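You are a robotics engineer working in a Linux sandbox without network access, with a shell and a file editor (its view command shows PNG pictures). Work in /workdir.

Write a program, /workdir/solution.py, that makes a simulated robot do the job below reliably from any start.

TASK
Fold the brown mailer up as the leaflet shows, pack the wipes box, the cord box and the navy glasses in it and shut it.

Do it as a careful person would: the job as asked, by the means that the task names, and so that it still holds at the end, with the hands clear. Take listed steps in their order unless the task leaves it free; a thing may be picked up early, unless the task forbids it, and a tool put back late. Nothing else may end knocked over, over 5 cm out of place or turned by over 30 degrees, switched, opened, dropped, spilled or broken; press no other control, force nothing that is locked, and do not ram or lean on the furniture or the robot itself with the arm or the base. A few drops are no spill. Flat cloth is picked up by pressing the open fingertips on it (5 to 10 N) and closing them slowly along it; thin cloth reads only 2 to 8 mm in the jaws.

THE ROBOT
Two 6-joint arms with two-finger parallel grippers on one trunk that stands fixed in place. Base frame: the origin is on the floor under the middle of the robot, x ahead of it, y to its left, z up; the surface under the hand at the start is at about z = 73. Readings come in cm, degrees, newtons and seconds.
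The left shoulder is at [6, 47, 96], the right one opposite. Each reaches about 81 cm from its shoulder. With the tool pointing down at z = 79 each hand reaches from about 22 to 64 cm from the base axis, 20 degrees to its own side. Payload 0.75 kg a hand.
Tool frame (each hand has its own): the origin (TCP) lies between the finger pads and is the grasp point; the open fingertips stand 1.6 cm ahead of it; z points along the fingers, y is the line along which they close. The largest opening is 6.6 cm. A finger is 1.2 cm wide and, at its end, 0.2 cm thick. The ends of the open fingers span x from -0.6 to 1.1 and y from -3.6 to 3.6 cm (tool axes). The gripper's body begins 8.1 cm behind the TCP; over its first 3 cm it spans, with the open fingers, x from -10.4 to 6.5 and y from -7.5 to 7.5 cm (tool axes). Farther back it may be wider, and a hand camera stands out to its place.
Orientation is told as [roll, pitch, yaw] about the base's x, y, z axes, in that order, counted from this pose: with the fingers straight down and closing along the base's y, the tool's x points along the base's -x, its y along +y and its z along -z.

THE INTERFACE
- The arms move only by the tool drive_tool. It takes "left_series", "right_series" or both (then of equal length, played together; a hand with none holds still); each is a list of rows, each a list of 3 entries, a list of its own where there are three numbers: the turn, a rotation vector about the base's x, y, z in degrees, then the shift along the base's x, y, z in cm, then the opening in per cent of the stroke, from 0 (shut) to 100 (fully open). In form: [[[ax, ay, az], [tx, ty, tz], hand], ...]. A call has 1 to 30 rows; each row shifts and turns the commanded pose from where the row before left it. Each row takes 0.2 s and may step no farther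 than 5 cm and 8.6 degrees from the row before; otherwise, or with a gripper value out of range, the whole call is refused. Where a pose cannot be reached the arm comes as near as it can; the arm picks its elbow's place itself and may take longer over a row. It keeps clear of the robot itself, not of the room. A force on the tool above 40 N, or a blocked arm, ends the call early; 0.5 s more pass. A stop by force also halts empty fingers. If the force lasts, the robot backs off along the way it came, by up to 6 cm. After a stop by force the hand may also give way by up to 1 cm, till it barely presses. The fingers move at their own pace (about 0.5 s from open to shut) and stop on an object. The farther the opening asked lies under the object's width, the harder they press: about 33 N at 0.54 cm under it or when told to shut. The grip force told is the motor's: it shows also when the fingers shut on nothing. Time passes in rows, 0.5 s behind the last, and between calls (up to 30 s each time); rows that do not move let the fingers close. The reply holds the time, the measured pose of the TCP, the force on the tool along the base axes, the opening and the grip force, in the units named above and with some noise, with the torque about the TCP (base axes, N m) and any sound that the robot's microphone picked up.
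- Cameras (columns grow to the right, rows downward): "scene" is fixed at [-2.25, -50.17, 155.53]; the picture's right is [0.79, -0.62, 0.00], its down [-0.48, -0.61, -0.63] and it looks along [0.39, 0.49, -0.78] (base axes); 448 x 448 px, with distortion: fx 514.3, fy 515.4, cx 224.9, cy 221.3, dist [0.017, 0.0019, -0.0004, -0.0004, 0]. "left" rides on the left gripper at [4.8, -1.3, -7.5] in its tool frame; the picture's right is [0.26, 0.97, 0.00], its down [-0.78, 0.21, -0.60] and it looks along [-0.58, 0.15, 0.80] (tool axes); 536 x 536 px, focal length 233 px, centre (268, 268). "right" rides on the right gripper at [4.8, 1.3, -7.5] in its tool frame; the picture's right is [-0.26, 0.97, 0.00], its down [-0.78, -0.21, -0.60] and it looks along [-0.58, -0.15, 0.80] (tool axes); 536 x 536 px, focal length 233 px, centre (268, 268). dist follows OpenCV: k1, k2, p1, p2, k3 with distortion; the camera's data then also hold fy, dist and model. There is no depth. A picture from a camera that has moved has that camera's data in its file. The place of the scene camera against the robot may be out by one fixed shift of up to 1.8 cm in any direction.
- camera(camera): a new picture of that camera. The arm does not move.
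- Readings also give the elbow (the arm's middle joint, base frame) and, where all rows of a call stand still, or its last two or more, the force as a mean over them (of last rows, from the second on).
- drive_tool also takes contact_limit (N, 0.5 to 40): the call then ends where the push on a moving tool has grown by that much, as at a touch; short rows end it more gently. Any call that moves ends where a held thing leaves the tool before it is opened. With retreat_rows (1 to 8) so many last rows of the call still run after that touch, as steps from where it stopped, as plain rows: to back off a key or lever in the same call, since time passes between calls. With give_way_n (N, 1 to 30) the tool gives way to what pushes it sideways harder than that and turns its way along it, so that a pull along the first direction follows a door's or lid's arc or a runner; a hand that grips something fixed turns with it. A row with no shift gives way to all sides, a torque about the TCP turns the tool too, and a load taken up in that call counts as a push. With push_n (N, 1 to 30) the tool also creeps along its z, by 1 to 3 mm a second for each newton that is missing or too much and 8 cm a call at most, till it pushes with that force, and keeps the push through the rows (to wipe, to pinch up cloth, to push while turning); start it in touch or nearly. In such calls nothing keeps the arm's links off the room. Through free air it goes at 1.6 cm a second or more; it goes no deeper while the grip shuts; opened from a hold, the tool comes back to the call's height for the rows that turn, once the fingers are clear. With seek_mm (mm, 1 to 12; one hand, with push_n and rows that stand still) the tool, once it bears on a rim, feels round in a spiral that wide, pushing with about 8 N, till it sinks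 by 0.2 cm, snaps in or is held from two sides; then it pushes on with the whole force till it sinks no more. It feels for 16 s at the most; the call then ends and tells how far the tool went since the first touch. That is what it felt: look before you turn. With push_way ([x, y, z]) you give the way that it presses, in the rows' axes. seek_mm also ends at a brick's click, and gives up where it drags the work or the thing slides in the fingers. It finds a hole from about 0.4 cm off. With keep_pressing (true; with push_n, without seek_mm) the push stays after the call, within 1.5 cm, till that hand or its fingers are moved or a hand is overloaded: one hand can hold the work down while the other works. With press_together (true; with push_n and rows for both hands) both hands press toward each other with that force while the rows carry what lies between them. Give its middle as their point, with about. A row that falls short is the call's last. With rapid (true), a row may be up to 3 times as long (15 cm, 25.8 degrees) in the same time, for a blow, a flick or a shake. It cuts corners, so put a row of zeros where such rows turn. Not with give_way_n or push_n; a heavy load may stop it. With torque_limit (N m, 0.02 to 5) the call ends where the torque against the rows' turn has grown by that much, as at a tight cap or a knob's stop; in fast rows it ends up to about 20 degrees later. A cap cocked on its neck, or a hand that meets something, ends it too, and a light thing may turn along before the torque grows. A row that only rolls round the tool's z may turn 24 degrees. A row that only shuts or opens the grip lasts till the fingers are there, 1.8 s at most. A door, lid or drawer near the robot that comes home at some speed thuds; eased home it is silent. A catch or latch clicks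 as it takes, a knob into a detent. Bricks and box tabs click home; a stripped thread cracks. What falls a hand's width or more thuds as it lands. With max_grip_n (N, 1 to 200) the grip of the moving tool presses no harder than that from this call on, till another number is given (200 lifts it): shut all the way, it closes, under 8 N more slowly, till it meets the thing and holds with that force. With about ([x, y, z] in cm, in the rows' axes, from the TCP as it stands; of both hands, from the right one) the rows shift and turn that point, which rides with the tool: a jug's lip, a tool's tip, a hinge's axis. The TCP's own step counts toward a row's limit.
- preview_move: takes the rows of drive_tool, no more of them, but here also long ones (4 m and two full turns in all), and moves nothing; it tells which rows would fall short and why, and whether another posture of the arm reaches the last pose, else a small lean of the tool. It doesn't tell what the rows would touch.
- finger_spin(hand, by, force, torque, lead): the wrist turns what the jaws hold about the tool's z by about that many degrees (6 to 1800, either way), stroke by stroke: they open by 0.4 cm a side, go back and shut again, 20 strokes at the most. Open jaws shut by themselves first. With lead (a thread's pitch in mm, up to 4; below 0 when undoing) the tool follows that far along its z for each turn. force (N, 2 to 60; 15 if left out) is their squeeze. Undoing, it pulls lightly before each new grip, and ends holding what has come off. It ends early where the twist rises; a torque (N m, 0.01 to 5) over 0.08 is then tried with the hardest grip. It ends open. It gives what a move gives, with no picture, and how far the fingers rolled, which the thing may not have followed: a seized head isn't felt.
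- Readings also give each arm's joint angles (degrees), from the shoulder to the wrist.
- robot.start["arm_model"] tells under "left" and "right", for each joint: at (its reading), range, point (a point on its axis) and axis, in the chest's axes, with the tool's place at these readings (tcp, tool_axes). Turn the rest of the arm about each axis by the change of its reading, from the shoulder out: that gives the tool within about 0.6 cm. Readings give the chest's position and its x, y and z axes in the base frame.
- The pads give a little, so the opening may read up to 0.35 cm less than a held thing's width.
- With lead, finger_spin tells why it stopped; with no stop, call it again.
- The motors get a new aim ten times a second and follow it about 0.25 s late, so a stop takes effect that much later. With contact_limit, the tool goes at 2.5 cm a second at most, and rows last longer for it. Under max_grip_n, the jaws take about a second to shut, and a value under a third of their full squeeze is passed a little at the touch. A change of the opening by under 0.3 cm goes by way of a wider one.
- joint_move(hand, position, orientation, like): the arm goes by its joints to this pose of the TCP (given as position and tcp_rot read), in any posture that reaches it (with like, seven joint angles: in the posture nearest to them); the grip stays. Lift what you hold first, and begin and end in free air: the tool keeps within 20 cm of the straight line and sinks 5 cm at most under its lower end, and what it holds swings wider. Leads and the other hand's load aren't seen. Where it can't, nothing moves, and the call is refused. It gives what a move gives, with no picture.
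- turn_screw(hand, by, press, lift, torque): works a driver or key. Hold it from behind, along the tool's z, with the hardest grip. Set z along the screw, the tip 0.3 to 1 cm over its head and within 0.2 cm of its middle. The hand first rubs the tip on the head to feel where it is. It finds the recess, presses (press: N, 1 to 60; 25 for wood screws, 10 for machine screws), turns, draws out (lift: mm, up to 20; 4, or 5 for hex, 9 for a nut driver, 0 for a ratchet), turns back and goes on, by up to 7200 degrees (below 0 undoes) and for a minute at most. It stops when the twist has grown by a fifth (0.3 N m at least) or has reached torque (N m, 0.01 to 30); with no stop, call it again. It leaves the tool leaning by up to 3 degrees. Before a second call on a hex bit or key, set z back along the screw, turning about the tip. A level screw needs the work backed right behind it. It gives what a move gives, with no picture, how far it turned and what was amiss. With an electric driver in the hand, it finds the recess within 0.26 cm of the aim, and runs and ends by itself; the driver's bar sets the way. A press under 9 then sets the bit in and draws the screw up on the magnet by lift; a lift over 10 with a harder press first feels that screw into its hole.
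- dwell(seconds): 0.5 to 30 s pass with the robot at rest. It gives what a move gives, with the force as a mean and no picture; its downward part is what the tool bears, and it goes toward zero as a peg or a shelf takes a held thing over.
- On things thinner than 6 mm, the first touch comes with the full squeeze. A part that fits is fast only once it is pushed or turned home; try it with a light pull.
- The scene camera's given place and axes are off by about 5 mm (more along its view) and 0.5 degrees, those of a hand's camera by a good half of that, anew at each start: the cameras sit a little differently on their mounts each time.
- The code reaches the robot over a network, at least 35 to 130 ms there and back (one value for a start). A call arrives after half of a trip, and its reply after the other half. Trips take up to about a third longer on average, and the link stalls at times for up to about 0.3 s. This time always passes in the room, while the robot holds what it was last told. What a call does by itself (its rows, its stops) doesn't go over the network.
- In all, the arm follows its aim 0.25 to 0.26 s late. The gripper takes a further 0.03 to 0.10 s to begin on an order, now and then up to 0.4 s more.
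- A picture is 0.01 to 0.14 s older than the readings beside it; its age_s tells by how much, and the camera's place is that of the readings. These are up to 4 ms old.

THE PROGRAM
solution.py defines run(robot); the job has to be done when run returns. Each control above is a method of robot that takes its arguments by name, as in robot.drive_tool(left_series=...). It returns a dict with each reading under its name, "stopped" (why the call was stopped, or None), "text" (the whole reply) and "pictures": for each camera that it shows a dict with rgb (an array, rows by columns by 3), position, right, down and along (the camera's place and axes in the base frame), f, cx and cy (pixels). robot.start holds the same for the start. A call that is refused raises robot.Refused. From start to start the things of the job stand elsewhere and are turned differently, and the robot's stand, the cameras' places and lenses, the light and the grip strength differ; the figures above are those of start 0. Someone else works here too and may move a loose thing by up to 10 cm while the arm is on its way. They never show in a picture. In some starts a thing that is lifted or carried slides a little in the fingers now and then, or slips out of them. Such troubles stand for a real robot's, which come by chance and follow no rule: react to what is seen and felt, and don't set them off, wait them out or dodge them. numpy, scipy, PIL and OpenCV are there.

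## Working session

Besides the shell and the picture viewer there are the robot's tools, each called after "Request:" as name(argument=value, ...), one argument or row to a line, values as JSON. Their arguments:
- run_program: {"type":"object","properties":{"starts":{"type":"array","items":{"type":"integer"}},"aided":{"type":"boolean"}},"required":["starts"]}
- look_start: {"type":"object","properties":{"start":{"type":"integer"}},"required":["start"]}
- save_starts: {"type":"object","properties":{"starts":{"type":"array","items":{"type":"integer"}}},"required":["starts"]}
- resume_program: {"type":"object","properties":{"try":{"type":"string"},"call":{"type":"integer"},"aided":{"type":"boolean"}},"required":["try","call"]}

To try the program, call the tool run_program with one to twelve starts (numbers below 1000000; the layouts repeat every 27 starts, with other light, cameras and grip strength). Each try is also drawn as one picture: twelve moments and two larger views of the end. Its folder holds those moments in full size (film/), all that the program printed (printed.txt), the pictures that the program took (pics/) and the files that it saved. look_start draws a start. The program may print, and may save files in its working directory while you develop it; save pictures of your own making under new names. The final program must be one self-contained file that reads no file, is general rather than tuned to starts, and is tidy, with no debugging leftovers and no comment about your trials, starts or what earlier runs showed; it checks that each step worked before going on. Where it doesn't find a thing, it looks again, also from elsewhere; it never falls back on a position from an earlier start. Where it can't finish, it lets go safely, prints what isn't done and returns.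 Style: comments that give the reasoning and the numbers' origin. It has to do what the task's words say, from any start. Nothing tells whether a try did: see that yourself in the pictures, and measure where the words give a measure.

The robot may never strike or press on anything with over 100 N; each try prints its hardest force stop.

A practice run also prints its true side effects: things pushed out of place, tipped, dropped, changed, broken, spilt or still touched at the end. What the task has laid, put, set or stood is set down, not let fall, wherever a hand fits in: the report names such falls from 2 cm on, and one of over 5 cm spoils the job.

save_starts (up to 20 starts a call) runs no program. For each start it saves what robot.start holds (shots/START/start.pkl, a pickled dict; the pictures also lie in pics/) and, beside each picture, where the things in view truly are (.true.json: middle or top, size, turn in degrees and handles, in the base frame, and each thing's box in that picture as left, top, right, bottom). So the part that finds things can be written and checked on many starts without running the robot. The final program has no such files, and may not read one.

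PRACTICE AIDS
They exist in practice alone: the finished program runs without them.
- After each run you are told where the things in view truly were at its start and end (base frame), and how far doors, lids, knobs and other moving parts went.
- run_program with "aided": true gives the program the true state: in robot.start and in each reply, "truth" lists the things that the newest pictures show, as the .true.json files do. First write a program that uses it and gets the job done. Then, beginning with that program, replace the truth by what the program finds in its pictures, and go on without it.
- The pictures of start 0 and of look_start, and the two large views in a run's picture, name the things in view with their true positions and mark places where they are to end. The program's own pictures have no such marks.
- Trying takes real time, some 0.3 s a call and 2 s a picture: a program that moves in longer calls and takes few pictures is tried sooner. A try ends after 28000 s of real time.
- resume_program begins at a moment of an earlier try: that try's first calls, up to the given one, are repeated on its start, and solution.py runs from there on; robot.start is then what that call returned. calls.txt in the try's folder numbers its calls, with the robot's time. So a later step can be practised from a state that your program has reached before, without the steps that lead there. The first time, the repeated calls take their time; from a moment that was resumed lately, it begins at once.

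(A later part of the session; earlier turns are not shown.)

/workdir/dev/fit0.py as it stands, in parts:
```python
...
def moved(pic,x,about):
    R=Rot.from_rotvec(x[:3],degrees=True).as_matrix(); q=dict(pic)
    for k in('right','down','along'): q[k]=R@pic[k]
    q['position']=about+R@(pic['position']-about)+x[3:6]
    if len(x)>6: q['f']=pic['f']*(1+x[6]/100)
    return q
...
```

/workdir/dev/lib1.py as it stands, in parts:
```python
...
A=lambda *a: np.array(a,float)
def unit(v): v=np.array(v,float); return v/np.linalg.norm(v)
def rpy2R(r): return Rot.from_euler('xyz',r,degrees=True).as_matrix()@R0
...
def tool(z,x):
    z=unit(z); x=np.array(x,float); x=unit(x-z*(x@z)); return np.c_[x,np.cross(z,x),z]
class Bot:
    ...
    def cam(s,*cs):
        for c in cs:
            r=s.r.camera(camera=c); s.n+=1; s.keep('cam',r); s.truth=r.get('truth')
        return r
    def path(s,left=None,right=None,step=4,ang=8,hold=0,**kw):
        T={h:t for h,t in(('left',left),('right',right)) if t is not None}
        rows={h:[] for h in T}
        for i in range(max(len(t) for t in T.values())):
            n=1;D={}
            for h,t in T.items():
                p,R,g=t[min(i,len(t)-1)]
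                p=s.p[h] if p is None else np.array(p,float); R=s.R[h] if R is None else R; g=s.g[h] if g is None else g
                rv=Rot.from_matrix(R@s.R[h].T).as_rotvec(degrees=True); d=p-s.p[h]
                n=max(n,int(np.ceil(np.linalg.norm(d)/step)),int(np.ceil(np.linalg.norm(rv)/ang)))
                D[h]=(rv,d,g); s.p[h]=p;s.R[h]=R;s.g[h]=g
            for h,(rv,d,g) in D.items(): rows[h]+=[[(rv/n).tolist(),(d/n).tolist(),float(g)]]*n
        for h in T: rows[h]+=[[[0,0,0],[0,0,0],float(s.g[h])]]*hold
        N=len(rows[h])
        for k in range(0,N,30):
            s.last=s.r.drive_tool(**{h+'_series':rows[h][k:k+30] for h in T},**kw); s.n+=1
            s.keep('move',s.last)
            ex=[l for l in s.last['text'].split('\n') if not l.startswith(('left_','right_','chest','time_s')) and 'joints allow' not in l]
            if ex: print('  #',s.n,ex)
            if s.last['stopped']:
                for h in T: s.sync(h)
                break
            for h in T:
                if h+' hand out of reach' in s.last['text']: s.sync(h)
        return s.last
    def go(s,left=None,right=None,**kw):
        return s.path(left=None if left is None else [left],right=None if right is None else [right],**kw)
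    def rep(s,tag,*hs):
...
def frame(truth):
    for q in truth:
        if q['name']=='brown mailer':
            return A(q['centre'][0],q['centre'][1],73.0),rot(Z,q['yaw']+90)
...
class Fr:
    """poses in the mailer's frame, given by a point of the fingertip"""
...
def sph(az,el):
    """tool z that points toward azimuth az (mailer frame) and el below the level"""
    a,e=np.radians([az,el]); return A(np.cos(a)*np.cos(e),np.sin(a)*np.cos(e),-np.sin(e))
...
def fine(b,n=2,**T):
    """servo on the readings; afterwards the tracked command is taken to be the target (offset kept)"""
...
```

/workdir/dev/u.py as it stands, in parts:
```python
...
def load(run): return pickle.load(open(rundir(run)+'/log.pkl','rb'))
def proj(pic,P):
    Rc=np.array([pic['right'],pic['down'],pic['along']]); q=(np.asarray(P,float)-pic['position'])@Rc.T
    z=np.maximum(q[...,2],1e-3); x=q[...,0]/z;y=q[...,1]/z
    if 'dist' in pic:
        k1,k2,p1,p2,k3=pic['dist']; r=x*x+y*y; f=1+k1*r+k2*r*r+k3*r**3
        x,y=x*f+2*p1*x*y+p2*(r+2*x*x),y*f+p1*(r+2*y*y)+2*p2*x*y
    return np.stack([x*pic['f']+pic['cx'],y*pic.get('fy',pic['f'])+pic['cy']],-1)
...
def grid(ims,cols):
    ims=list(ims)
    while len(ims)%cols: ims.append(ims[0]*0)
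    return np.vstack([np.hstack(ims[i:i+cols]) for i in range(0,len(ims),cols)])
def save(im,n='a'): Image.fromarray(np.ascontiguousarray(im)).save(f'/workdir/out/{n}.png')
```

Request:
run_program(
  starts=[5],
  aided=true,
)

```text
start 5: the program ran to its end; ended at 44 s after 42 calls; force stops 1, the hardest at 40 N; side effects: order box is still touched; picture: runs/006_start5/film.png
truly, at the start (base frame, cm): brown mailer middle [33.8, 1.3, 73.1], turned -87.0 degrees; wipes box middle [56.7, -19.9, 73.8], turned 136.0 degrees; brown mailer inside top [34.2, 1.4, 73.3], turned -87.0 degrees; cord box middle [57.9, 21.3, 73.8], turned 0.0 degrees; navy glasses middle [33.9, -26.8, 74.3], turned -11.0 degrees; brown mailer left outer wall middle [33.1, 14.3, 73.1], turned to -0.0 degrees (shut 90.0, open 0.0); brown mailer left back ear middle [41.3, 13.5, 73.1], turned to 0.0 degrees (shut 90.0, open 0.0); brown mailer left wall top middle [32.9, 17.8, 73.1], turned to -0.0 degrees (shut 90.0, open 0.0); brown mailer back wall middle [42.1, 1.8, 73.1], turned to -0.0 degrees (shut 90.0, open 0.0); brown mailer left front ear middle [25.0, 12.6, 73.1], turned to -0.0 degrees (shut 90.0, open 0.0); brown mailer front wall middle [25.5, 0.9, 73.1], turned to -0.0 degrees (shut 90.0, open 0.0); navy glasses right temple middle [33.5, -25.9, 73.8], turned to 87.6 degrees (shut 88.0, open 0.0); brown mailer left inner wall middle [32.7, 21.2, 73.1], turned to -0.0 degrees (shut 90.0, open 0.0); navy glasses left temple middle [34.5, -26.0, 73.2], turned to 85.0 degrees (shut 85.0, open 0.0); brown mailer left lid wing middle [49.6, 13.2, 73.1], turned to 0.0 degrees (shut 90.0, open 0.0); orange sunglasses middle [39.6, -44.9, 73.9], turned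 -87.0 degrees
truly, at the end (base frame, cm): brown mailer middle [34.2, -0.7, 73.1], turned -92.0 degrees; wipes box middle [56.7, -19.9, 73.8], turned 136.0 degrees; brown mailer inside top [34.6, -0.7, 73.3], turned -92.0 degrees; cord box middle [57.9, 21.3, 73.8], turned 0.0 degrees; navy glasses middle [33.9, -26.8, 74.3], turned -11.0 degrees; brown mailer left inner wall middle [34.8, 19.2, 73.2], turned to 0.2 degrees (shut 90.0, open 0.0); brown mailer left wall top middle [34.7, 15.8, 73.2], turned to -0.2 degrees (shut 90.0, open 0.0); brown mailer front wall middle [26.0, -0.4, 73.2], turned to 0.5 degrees (shut 90.0, open 0.0); brown mailer back wall middle [42.6, -0.9, 73.2], turned to 0.0 degrees (shut 90.0, open 0.0); brown mailer left outer wall middle [34.6, 12.3, 73.2], turned to 0.0 degrees (shut 90.0, open 0.0); brown mailer right outer wall middle [33.9, -13.7, 73.2], turned to 0.1 degrees (shut 90.0, open 0.0); brown mailer left front ear middle [26.4, 11.3, 73.2], turned to 0.3 degrees (shut 90.0, open 0.0); brown mailer right front ear middle [25.8, -12.2, 73.2], turned to 0.6 degrees (shut 90.0, open 0.0); brown mailer right back ear middle [42.1, -12.6, 73.2], turned to 0.4 degrees (shut 90.0, open 0.0); brown mailer left back ear middle [42.7, 10.9, 73.2], turned to 0.0 degrees (shut 90.0, open 0.0); brown mailer right wall top middle [33.8, -17.1, 73.2], turned to -0.0 degrees (shut 90.0, open 0.0)
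truly, parts that move: brown mailer left outer wall turns from 90 (shut) to 0 (open) degrees: -0 at the start, -0 to 0.2 on the way, 0 at the end; brown mailer left back ear turns from 90 (shut) to 0 (open) degrees: 0 at the start, 0 to 0 on the way, 0 at the end; brown mailer left wall top turns from 90 (shut) to 0 (open) degrees: -0 at the start, -0.2 to 6.7 on the way, -0.2 at the end; brown mailer back wall turns from 90 (shut) to 0 (open) degrees: -0 at the start, -0 to -0 on the way, 0 at the end; brown mailer left front ear turns from 90 (shut) to 0 (open) degrees: -0 at the start, -0 to 0.3 on the way, 0.3 at the end; brown mailer front wall turns from 90 (shut) to 0 (open) degrees: -0 at the start, -0 to 0.5 on the way, 0.5 at the end; navy glasses right temple turns from 88 (shut) to 0 (open) degrees: 87.6 at the start, 87.6 to 87.6 on the way, 87.6 at the end; brown mailer left inner wall turns from 90 (shut) to 0 (open) degrees: -0 at the start, -0 to 8.5 on the way, 0.2 at the end
] F[-0.06 14.06  0.48] g6.6 | M[34.1, 1.3, 73.1] -89.0 t0 liw=7.9 lwt=6.6
27 e: l p[36.05 23.84 78.75] e[ 0.84  1.73 -0.95] F[-0.06 14.06  0.48] g6.6 r p[34.32 -1.37 75.32] e[0.37 0.13 1.23] F[-1.88 -8.81 17.59] g6.6 | M[34.1, 1.3, 73.1] -89.0 t0 liw=7.9 lwt=6.7
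28 (20, 3): l p[36.61 23.29 78.82] e[ 1.33  2.53 -0.88] F[ 0.13 18.12  3.04] g6.6 | M[34.2, 0.8, 73.1] -90.0 t0 liw=8.5 lwt=6.5
  # 29 ['stops so far: 1, the hardest at 40 N', 'stopped in row 4 (right hand): the force on the tool passed its limit at 40 N (the readings are from after the stop); the commanded pose is now the measured one']
29 (18, 3): l p[37.32 22.18 79.09] e[0. 0. 0.] F[ 0.3 -0.2  0.8] g6.6 | M[34.2, -0.7, 73.1] -91.0 t0 liw=0.7 rfe=0.6
  # 30 ['stops so far: 1, the hardest at 40 N']
30 (16, 3.5): l p[35.17 19.26 77.38] e[-0.22  0.54 -0.04] F[-0.74  0.59  1.25] g0.0 | M[34.2, -0.7, 73.1] -91.0 t0 liw=0.7 rfe=0.6
  # 32 ['stops so far: 1, the hardest at 40 N']
32 (14, 4): l p[35.08 17.3  77.53] e[-0.42  0.58 -0.39] F[-0.76  0.74  0.05] g0.0 | M[34.2, -0.7, 73.1] -92.0 t0 liw=0.7 rfe=0.6
  # 33 ['stops so far: 1, the hardest at 40 N']
33 (12, 4.5): l p[35.06 15.34 77.84] e[-0.54  0.62 -0.58] F[-0.54  0.78 -0.63] g0.0 | M[34.2, -0.7, 73.1] -92.0 t0 liw=0.7 rfe=0.6
  # 34 ['stops so far: 1, the hardest at 40 N']
34 (11, 4.5): l p[35.22 14.31 78.09] e[-0.43  0.59 -0.33] F[-0.93  0.95  0.39] g0.0 | M[34.2, -0.7, 73.1] -92.0 t0 liw=0.7 rfe=0.6
  # 35 ['stops so far: 1, the hardest at 40 N']
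35 (10, 4.5): l p[35.44 13.25 78.35] e[-0.26  0.52 -0.07] F[-1.19  1.12  1.39] g0.0 | M[34.2, -0.7, 73.1] -92.0 t0 liw=0.7 rfe=0.6
  # 37 ['stops so far: 1, the hardest at 40 N']
37 (12, 5): l p[35.27 14.8  78.34] e[-0.33  0.08 -0.58] F[ 1.56 -1.44 -1.81] g0.0 | M[34.2, -0.7, 73.1] -92.0 t0 liw=0.7 rfe=0.6
  # 38 ['stops so far: 1, the hardest at 40 N']
38 (14, 4): l p[35.53 16.72 78.19] e[ 0.03 -0.    0.27] F[ 0.54 -0.74  0.65] g0.0 | M[34.2, -0.7, 73.1] -92.0 t0 liw=0.7 rfe=0.6
  # 39 ['stops so far: 1, the hardest at 40 N']
39 (16, 3): l p[35.42 18.68 77.21] e[ 0.03 -0.04  0.29] F[ 0.45 -0.37  0.6 ] g0.0 | M[34.2, -0.7, 73.1] -92.0 t0 liw=0.7 rfe=0.6
  # 41 ['stops so far: 1, the hardest at 40 N']
41 (20, 3): l p[35.02 20.81 79.3 ] e[-0.26  0.05 -0.4 ] F[ 1.19 -0.66 -1.5 ] g6.58 | M[34.2, -0.7, 73.1] -92.0 t0 rfe=0.6
42 e: l p[35.02 20.81 79.3 ] e[-0.26  0.05 -0.4 ] F[ 1.19 -0.66 -1.5 ] g6.58 r p[34.53 -1.52 75.41] e[ 0.58 -0.02  1.32] F[-0.08  0.24  0.02] g6.6 | M[34.2, -0.7, 73.1] -92.0 t0 rfe=0.6
```

```bash
cd /workdir; python3 dev/mont.py l 3: 4 400
```

```text
runs/006_start5 10
```

View /workdir/out/m.png

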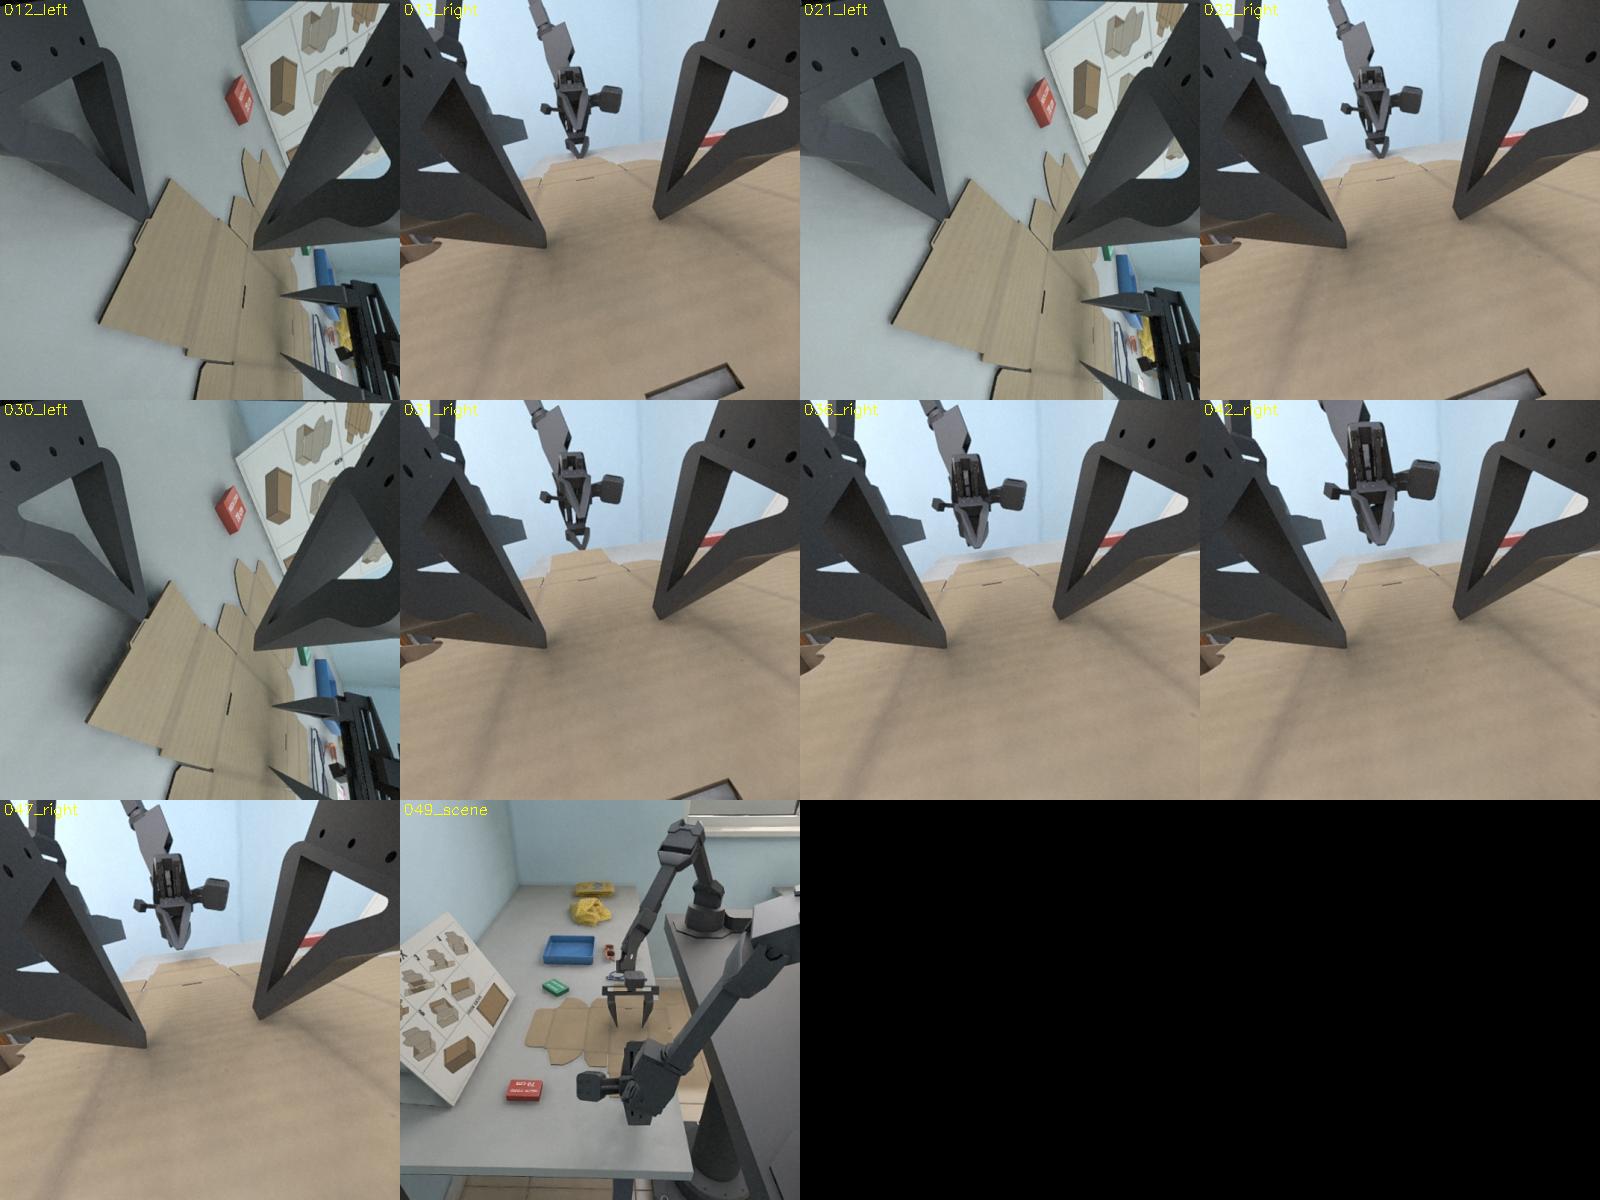

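```bash
cd /workdir/dev; python3 - <<'E'
from u import *
from fit0 import moved
L=load(4); ims=[]
for r in L:
    if r['kind']!='cam': last=r; continue
    if r['n'] in(19,22,25,27,29,31):
        p=r['pictures']['left']; t=A(*last['right_position']); R=rpy2R(last['right_tcp_rot'])
        ax=R[:,0] if r['n'] in(19,31) else R[:,1]
        s=20;a=np.arange(-13,13,1/s);z=np.arange(-24,4,1/s); Zz,Aa=np.meshgrid(z,a,indexing='ij')
        uv=proj(p,t+Aa[...,None]*ax+Zz[...,None]*R[:,2]).astype(np.float32)
        im=cv2.remap(p['rgb'],uv[...,0],uv[...,1],cv2.INTER_CUBIC); im=(255*(im/255)**.6).astype(np.uint8)
        for k in range(-12,13,2):
            for j in range(-24,4,2): cv2.circle(im,((k+13)*s,(j+24)*s),2 if k==0 or j==0 else 1,(255,0,0),-1)
        ims.append(im)
save(grid([ims[i] for i in(0,5,2,4)],4))
# slab edge: top front edge seen in two hand pictures and the scene picture
def ray(p,u,v): return p['position'],unit(p['along']+p['right']*(u-p['cx'])/p['f']+p['down']*(v-p['cy'])/p['f'])
p=L[2]['pictures']['left']; col=p['rgb'][:130,268].astype(int).sum(1); d=np.abs(np.diff(col)); i=np.argsort(-d)[:8]; print(sorted(i),col[::5])
for v in sorted(i):
    o,w=ray(moved(p,A(2.15,-2.29,.11,-.06,-.31,-.1),A(*L[1]['left_position'])),268,v+1); print(v,[(o+w*(z-o[2])/w[2])[0].round(1) for z in(83.3,81,79.3,77)])
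p=L[4]['pictures']['scene']
from fit0 import *
p=moved(p,A(-.04,-.16,-.61,.38,.59,.8),p['position']); row=p['rgb'][300,300:420].astype(int).sum(1); i=np.argsort(-np.abs(np.diff(row)))[:8]
for u in sorted(i):
    o,w=ray(p,300+u+1,300); print(u,[(o+w*(z-o[2])/w[2])[0].round(1) for z in(83.3,81,79.3,77)])
E
```

```text
[np.int64(30), np.int64(31), np.int64(80), np.int64(81), np.int64(82), np.int64(91), np.int64(92), np.int64(93)] [176 177 171 174 180 181 175  86  77  81  74  86  84  81  87  75  75 261 248 253 267 285 342 371 357 326]
30 [np.float64(17.6), np.float64(16.3), np.float64(15.3), np.float64(14.0)]
31 [np.float64(17.6), np.float64(16.3), np.float64(15.3), np.float64(14.0)]
80 [np.float64(20.3), np.float64(19.3), np.float64(18.6), np.float64(17.6)]
81 [np.float64(20.3), np.float64(19.3), np.float64(18.6), np.float64(17.7)]
82 [np.float64(20.4), np.float64(19.4), np.float64(18.7), np.float64(17.7)]
91 [np.float64(20.9), np.float64(20.0), np.float64(19.3), np.float64(18.4)]
92 [np.float64(20.9), np.float64(20.1), np.float64(19.4), np.float64(18.5)]
93 [np.float64(21.0), np.float64(20.1), np.float64(19.5), np.float64(18.6)]
14 [np.float64(25.5), np.float64(24.8), np.float64(24.3), np.float64(23.7)]
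15 [np.float64(25.3), np.float64(24.7), np.float64(24.2), np.float64(23.5)]
40 [np.float64(21.0), np.float64(20.1), np.float64(19.4), np.float64(18.5)]
41 [np.float64(20.8), np.float64(19.9), np.float64(19.2), np.float64(18.3)]
44 [np.float64(20.3), np.float64(19.4), np.float64(18.7), np.float64(17.8)]
45 [np.float64(20.1), np.float64(19.2), np.float64(18.5), np.float64(17.6)]
59 [np.float64(17.7), np.float64(16.6), np.float64(15.9), np.float64(14.8)]
60 [np.float64(17.5), np.float64(16.4), np.float64(15.7), np.float64(14.6)]
```

View /workdir/out/a.png

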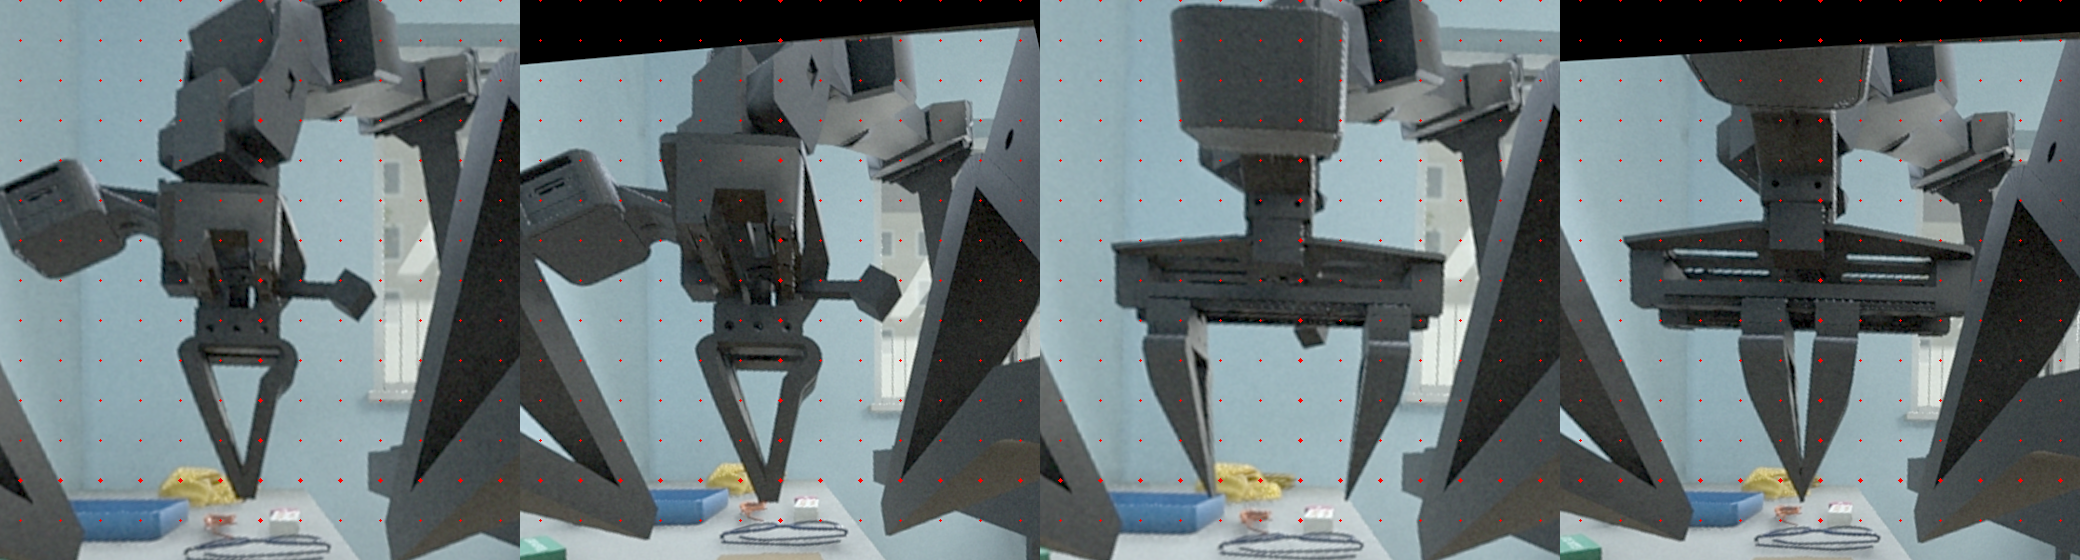

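```bash
cd /workdir; sed -n 1,20p runs/006_start5/printed.txt | cut -c1-150
sed -i "s/and 'joints allow' not in l/and 'joints allow' not in l and 'stops so far' not in l/" dev/lib1.py
cat > dev/e04.py <<'E'
def main(b):
    F=Fr(*frame(b.last['truth']))
    RR=tool(sph(90,60),-Z)
    RL=tool(sph(-90,60),-X)
    lo=(0,3.35*np.sign(-RL[2,1]),1.6)
    P=lambda v,z,u=7.8:F([u,v,z],RL,100,lo)
    b.go(left=P(17,12),right=F([7.8,-6,10],RR,100))
    b.go(left=P(16,3),right=F([7.8,-6,3],RR,100))
    fine(b,left=P(15.4,1),right=F([7.8,-6,1.5],RR,100))
    b.go(right=F([7.8,-6,-.3],RR,100),left=P(15.2,.2),hold=2);b.rep('p',*H)
    b.go(left=P(13.4,.2),step=.3,hold=2);b.rep('in','left')
    b.cam('left')
    arc=lambda r,a:P(9.48+r*np.cos(np.radians(a)),.15+r*np.sin(np.radians(a))+.7)
    for a in(10,25,40,55):
        b.go(left=arc(3.9,a),step=.3);b.rep(a,'left')
    b.cam('left')
    b.go(left=P(14.5,5.5),step=1);b.rep('rel','left')
    b.go(left=P(15,1.2),step=2,hold=10);b.rep('rel','left')
    b.cam('left')
    for v in(11,10,9,8,7):
        b.go(left=P(v,1.2+(11-v)*.3),step=.5);b.rep(v,'left')
        b.go(left=P(14,1.2),step=2);b.rep('rel','left')
    b.go(left=P(14,1.2),step=2,hold=25);b.rep('rel','left')
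    b.cam('left')
E
cat dev/lib1.py dev/e04.py > solution.py
```

```text
5 a: l p[35.19 24.8  77.57] e[0. 0. 0.] F[-1.1 -0.1  0.7] g6.6 r p[34.03 -1.49 75.8 ] e[0. 0. 0.] F[0.7 0.5 1.1] g6.6 | M[33.8, 1.3, 73.1] -87.0 t0
6 p: r p[34.07 -1.35 75.33] e[0.12 0.15 1.24] F[-2.6  -8.2  17.16] g6.6 | M[33.9, 1.6, 73.1] -87.0 t0
7 0.5: l p[35.15 24.69 77.26] e[ 0.08 -0.07  0.06] F[-0.32  0.25  0.9 ] g6.6 | M[33.9, 1.6, 73.1] -87.0 t0
8 0.35: l p[35.05 24.59 77.14] e[-0.03 -0.02  0.09] F[-0.22  0.44  1.2 ] g6.6 | M[33.9, 1.6, 73.1] -87.0 t0
9 0.2: l p[35.11 24.54 77.04] e[0.02 0.08 0.14] F[-2.71  5.16  8.03] g6.55 | M[33.9, 1.6, 73.1] -87.0 t0
12 23.3: l p[35.2  24.46 77.06] e[0.09 0.4  0.11] F[-3.47  5.69  8.3 ] g6.55 | M[33.9, 1.6, 73.1] -87.0 t0
13 23: l p[35.22 24.44 77.04] e[0.09 0.68 0.09] F[-5.96 10.19 12.01] g6.55 | M[33.9, 1.6, 73.1] -87.0 t0
14 22.7: l p[35.25 24.43 77.03] e[0.11 0.97 0.08] F[-7.46 14.5  15.58] g6.53 | M[33.9, 1.6, 73.1] -87.0 t0
15 22.4: l p[35.25 24.41 77.03] e[0.09 1.25 0.08] F[-9.81 19.11 19.37] g6.5 | M[33.9, 1.6, 73.1] -87.0 t0
16 22.1: l p[35.37 24.38 77.02] e[0.2  1.52 0.07] F[-11.11  21.2   22.88] g6.5 | M[33.9, 1.6, 73.1] -87.0 t0
17 21.8: l p[35.45 24.33 77.  ] e[0.26 1.77 0.05] F[-11.3   23.56  23.66] g6.5 | M[33.9, 1.5, 73.1] -87.0 t0
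20 0.6: l p[35.49 24.28 77.05] e[ 0.3   1.81 -0.25] F[-10.26  22.12  19.49] g6.55 | M[34.0, 1.5, 73.1] -88.0 t0
21 1: l p[35.52 24.22 77.05] e[ 0.32  1.81 -0.65] F[-6.74 18.86 11.79] g6.6 | M[34.0, 1.5, 73.1] -88.0 t0
22 1.5: l p[35.55 24.17 77.06] e[ 0.35  1.83 -1.14] F[-1.92 14.39  0.92] g6.6 | M[34.0, 1.5, 73.1] -88.0 t0
23 2: l p[35.75 24.09 77.51] e[ 0.55  1.83 -1.19] F[-1.09 14.23 -1.11] g6.6 | M[34.0, 1.4, 73.1] -88.0 t0 liw=2.2 lwt=1.9
24 2.5: l p[35.9  24.   78.07] e[ 0.69  1.81 -1.13] F[-0.51 14.09 -0.44] g6.6 | M[34.1, 1.4, 73.1] -88.0 t0 liw=4.8 lwt=4.1
25 3: l p[36.05 23.84 78.75] e[ 0.84  1.73 -0.95] F[-0.06 14.06  0.48] g6.6 | M[34.1, 1.3, 73.1] -89.0 t0 liw=7.9 lwt=6.6
27 e: l p[36.05 23.84 78.75] e[ 0.84  1.73 -0.95] F[-0.06 14.06  0.48] g6.6 r p[34.32 -1.37 75.32] e[0.37 0.13 1.23] F[-1.88 -8.81 17.59] g6.6 | M[34.
28 (20, 3): l p[36.61 23.29 78.82] e[ 1.33  2.53 -0.88] F[ 0.13 18.12  3.04] g6.6 | M[34.2, 0.8, 73.1] -90.0 t0 liw=8.5 lwt=6.5
  # 29 ['stops so far: 1, the hardest at 40 N', 'stopped in row 4 (right hand): the force on the tool passed its limit at 40 N (the readings are from 
```

Request:
run_program(
  starts=[5],
  aided=true,
)

```text
start 5: the program ran to its end; ended at 47 s after 28 calls; force stops 0; side effects: order box is still touched; order box left back ear is still touched; order box left side is still touched; picture: runs/007_start5/film.png
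truly, at the start (base frame, cm): brown mailer middle [33.8, 1.3, 73.1], turned -87.0 degrees; wipes box middle [56.7, -19.9, 73.8], turned 136.0 degrees; brown mailer inside top [34.2, 1.4, 73.3], turned -87.0 degrees; cord box middle [57.9, 21.3, 73.8], turned 0.0 degrees; navy glasses middle [33.9, -26.8, 74.3], turned -11.0 degrees; brown mailer left outer wall middle [33.1, 14.3, 73.1], turned to -0.0 degrees (shut 90.0, open 0.0); brown mailer left back ear middle [41.3, 13.5, 73.1], turned to 0.0 degrees (shut 90.0, open 0.0); brown mailer left wall top middle [32.9, 17.8, 73.1], turned to -0.0 degrees (shut 90.0, open 0.0); brown mailer back wall middle [42.1, 1.8, 73.1], turned to -0.0 degrees (shut 90.0, open 0.0); brown mailer left front ear middle [25.0, 12.6, 73.1], turned to -0.0 degrees (shut 90.0, open 0.0); brown mailer front wall middle [25.5, 0.9, 73.1], turned to -0.0 degrees (shut 90.0, open 0.0); navy glasses right temple middle [33.5, -25.9, 73.8], turned to 87.6 degrees (shut 88.0, open 0.0); brown mailer left inner wall middle [32.7, 21.2, 73.1], turned to -0.0 degrees (shut 90.0, open 0.0); navy glasses left temple middle [34.5, -26.0, 73.2], turned to 85.0 degrees (shut 85.0, open 0.0); brown mailer left lid wing middle [49.6, 13.2, 73.1], turned to 0.0 degrees (shut 90.0, open 0.0); orange sunglasses middle [39.6, -44.9, 73.9], turned -87.0 degrees
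truly, at the end (base frame, cm): brown mailer middle [34.4, 2.3, 73.1], turned -88.0 degrees; wipes box middle [56.7, -19.9, 73.8], turned 136.0 degrees; brown mailer inside top [34.8, 2.3, 73.3], turned -88.0 degrees; cord box middle [57.9, 21.3, 73.8], turned 0.0 degrees; navy glasses middle [33.9, -26.8, 74.3], turned -11.0 degrees; brown mailer left back ear middle [42.3, 14.3, 73.2], turned to -0.0 degrees (shut 90.0, open 0.0); brown mailer right back ear middle [42.9, -9.2, 73.2], turned to 0.0 degrees (shut 90.0, open 0.0); brown mailer back wall middle [42.8, 2.5, 73.1], turned to 0.0 degrees (shut 90.0, open 0.0); brown mailer left outer wall middle [34.1, 15.3, 73.2], turned to -0.0 degrees (shut 90.0, open 0.0); brown mailer left wall top middle [34.0, 18.7, 73.2], turned to 0.1 degrees (shut 90.0, open 0.0); brown mailer right outer wall middle [34.8, -10.7, 73.1], turned to 0.0 degrees (shut 90.0, open 0.0); brown mailer right lid wing middle [51.2, -8.3, 73.2], turned to 0.0 degrees (shut 90.0, open 0.0); brown mailer left lid wing middle [50.6, 13.7, 73.2], turned to 0.2 degrees (shut 90.0, open 0.0); brown mailer lid middle [50.9, 2.7, 73.2], turned to -0.0 degrees (shut 90.0, open 0.0); brown mailer left inner wall middle [33.9, 22.1, 73.2], turned to 0.1 degrees (shut 90.0, open 0.0); brown mailer left front ear middle [26.0, 13.8, 73.2], turned to 0.0 degrees (shut 90.0, open 0.0)
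truly, parts that move: brown mailer left outer wall turns from 90 (shut) to 0 (open) degrees: -0 at the start, -0 to 0.1 on the way, -0 at the end; brown mailer left back ear turns from 90 (shut) to 0 (open) degrees: 0 at the start, 0 to 0.8 on the way, -0 at the end; brown mailer left wall top turns from 90 (shut) to 0 (open) degrees: -0 at the start, -0 to 0.1 on the way, 0.1 at the end; brown mailer back wall turns from 90 (shut) to 0 (open) degrees: -0 at the start, -0 to 0.1 on the way, 0 at the end; brown mailer left front ear turns from 90 (shut) to 0 (open) degrees: -0 at the start, -0 to -0 on the way, 0 at the end; brown mailer front wall turns from 90 (shut) to 0 (open) degrees: -0 at the start, -0 to -0 on the way, -0 at the end; navy glasses right temple turns from 88 (shut) to 0 (open) degrees: 87.6 at the start, 87.6 to 87.6 on the way, 87.6 at the end; brown mailer left inner wall turns from 90 (shut) to 0 (open) degrees: -0 at the start, -0 to 0.1 on the way, 0.1 at the end
6 p: l p[41.   14.94 76.3 ] e[0.1  0.15 0.04] F[-2.63  3.46  4.83] g6.6 r p[42.2  -4.66 75.38] e[0.25 0.42 1.29] F[-3.31 -5.77 12.67] g6.6 | M[34.0, 1.9, 73.1] -87.0 t0
7 in: l p[41.96 14.3  76.3 ] e[0.96 1.31 0.04] F[-2.55 11.23  9.2 ] g6.6 | M[34.3, 2.0, 73.1] -89.0 t0
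9 10: l p[41.56 14.24 76.26] e[ 0.56  1.33 -1.33] F[ 0.2  4.6 -1.1] g6.6 | M[34.3, 2.0, 73.1] -89.0 t0
10 25: l p[40.94 13.24 77.16] e[-0.08  0.63 -1.4 ] F[-0.1 -0.2 -1.8] g6.6 | M[34.3, 2.0, 73.1] -89.0 t0 lbe=0.8
11 40: l p[40.78 12.41 78.01] e[-0.27  0.35 -1.41] F[-0.6  0.4 -1.4] g6.6 | M[34.4, 2.0, 73.1] -89.0 t0 lbe=0.8
12 55: l p[40.88 11.64 78.63] e[-0.21  0.33 -1.48] F[ 0.8  0.7 -1.4] g6.6 | M[34.4, 2.0, 73.1] -89.0 t0 lbe=0.8
14 rel: l p[40.97 13.59 80.72] e[ 0.03 -0.5  -0.84] F[ 1.2 -2.5 -1.9] g6.6 | M[34.4, 2.0, 73.1] -89.0 t0 lbe=0.8
15 rel: l p[41.09 13.91 77.39] e[ 0.18 -0.68  0.13] F[ 0.07 -0.54  0.89] g6.6 | M[34.4, 2.0, 73.1] -89.0 t0 lbe=0.8
17 11: l p[41.28 10.69 77.02] e[ 0.16  0.1  -0.24] F[-1.7  1.4  0.7] g6.6 | M[34.4, 2.0, 73.1] -89.0 t0 lbe=0.8
18 rel: l p[40.85 12.92 76.59] e[-0.12 -0.67 -0.67] F[ 2.3 -1.3  0.1] g6.58 | M[34.4, 2.1, 73.1] -89.0 t0
19 10: l p[41.34  9.8  77.34] e[ 0.16  0.2  -0.22] F[-1.5  1.8  0.7] g6.6 | M[34.4, 2.1, 73.1] -89.0 t0
20 rel: l p[40.75 12.86 76.59] e[-0.22 -0.73 -0.67] F[ 1.6 -2.6  0.2] g6.58 | M[34.4, 2.2, 73.1] -88.0 t0
21 9: l p[41.3   8.73 77.56] e[ 0.07  0.13 -0.3 ] F[-1.8  2.7  0.8] g6.6 | M[34.4, 2.2, 73.1] -88.0 t0
22 rel: l p[40.82 12.94 76.62] e[-0.15 -0.65 -0.64] F[ 2.5 -2.6  0.6] g6.58 | M[34.4, 2.2, 73.1] -88.0 t0
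23 8: l p[41.38  7.84 77.78] e[ 0.1   0.24 -0.38] F[-1.8  2.3  0.6] g6.6 | M[34.4, 2.2, 73.1] -88.0 t0
24 rel: l p[40.7  12.91 76.58] e[-0.27 -0.68 -0.68] F[ 2.2 -1.7  0.2] g6.55 | M[34.4, 2.3, 73.1] -88.0 t0
25 7: l p[41.3   6.73 78.12] e[-0.03  0.13 -0.34] F[-2.8  1.   0.6] g6.6 | M[34.4, 2.3, 73.1] -88.0 t0
26 rel: l p[40.66 12.8  76.62] e[-0.31 -0.79 -0.64] F[ 1.8 -3.3  0.6] g6.55 | M[34.4, 2.3, 73.1] -88.0 t0
27 rel: l p[40.65 13.   76.61] e[-0.32 -0.59 -0.65] F[ 1.67 -2.    0.11] g6.6 | M[34.4, 2.3, 73.1] -88.0 t0
```

```bash
cd /workdir; python3 dev/mont.py l 3: 4 400; head -8 runs/007*/printed.txt
```

```text
runs/007_start5 4
6 p: l p[41.   14.94 76.3 ] e[0.1  0.15 0.04] F[-2.63  3.46  4.83] g6.6 r p[42.2  -4.66 75.38] e[0.25 0.42 1.29] F[-3.31 -5.77 12.67] g6.6 | M[34.0, 1.9, 73.1] -87.0 t0
7 in: l p[41.96 14.3  76.3 ] e[0.96 1.31 0.04] F[-2.55 11.23  9.2 ] g6.6 | M[34.3, 2.0, 73.1] -89.0 t0
9 10: l p[41.56 14.24 76.26] e[ 0.56  1.33 -1.33] F[ 0.2  4.6 -1.1] g6.6 | M[34.3, 2.0, 73.1] -89.0 t0
10 25: l p[40.94 13.24 77.16] e[-0.08  0.63 -1.4 ] F[-0.1 -0.2 -1.8] g6.6 | M[34.3, 2.0, 73.1] -89.0 t0 lbe=0.8
11 40: l p[40.78 12.41 78.01] e[-0.27  0.35 -1.41] F[-0.6  0.4 -1.4] g6.6 | M[34.4, 2.0, 73.1] -89.0 t0 lbe=0.8
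12 55: l p[40.88 11.64 78.63] e[-0.21  0.33 -1.48] F[ 0.8  0.7 -1.4] g6.6 | M[34.4, 2.0, 73.1] -89.0 t0 lbe=0.8
14 rel: l p[40.97 13.59 80.72] e[ 0.03 -0.5  -0.84] F[ 1.2 -2.5 -1.9] g6.6 | M[34.4, 2.0, 73.1] -89.0 t0 lbe=0.8
15 rel: l p[41.09 13.91 77.39] e[ 0.18 -0.68  0.13] F[ 0.07 -0.54  0.89] g6.6 | M[34.4, 2.0, 73.1] -89.0 t0 lbe=0.8
```

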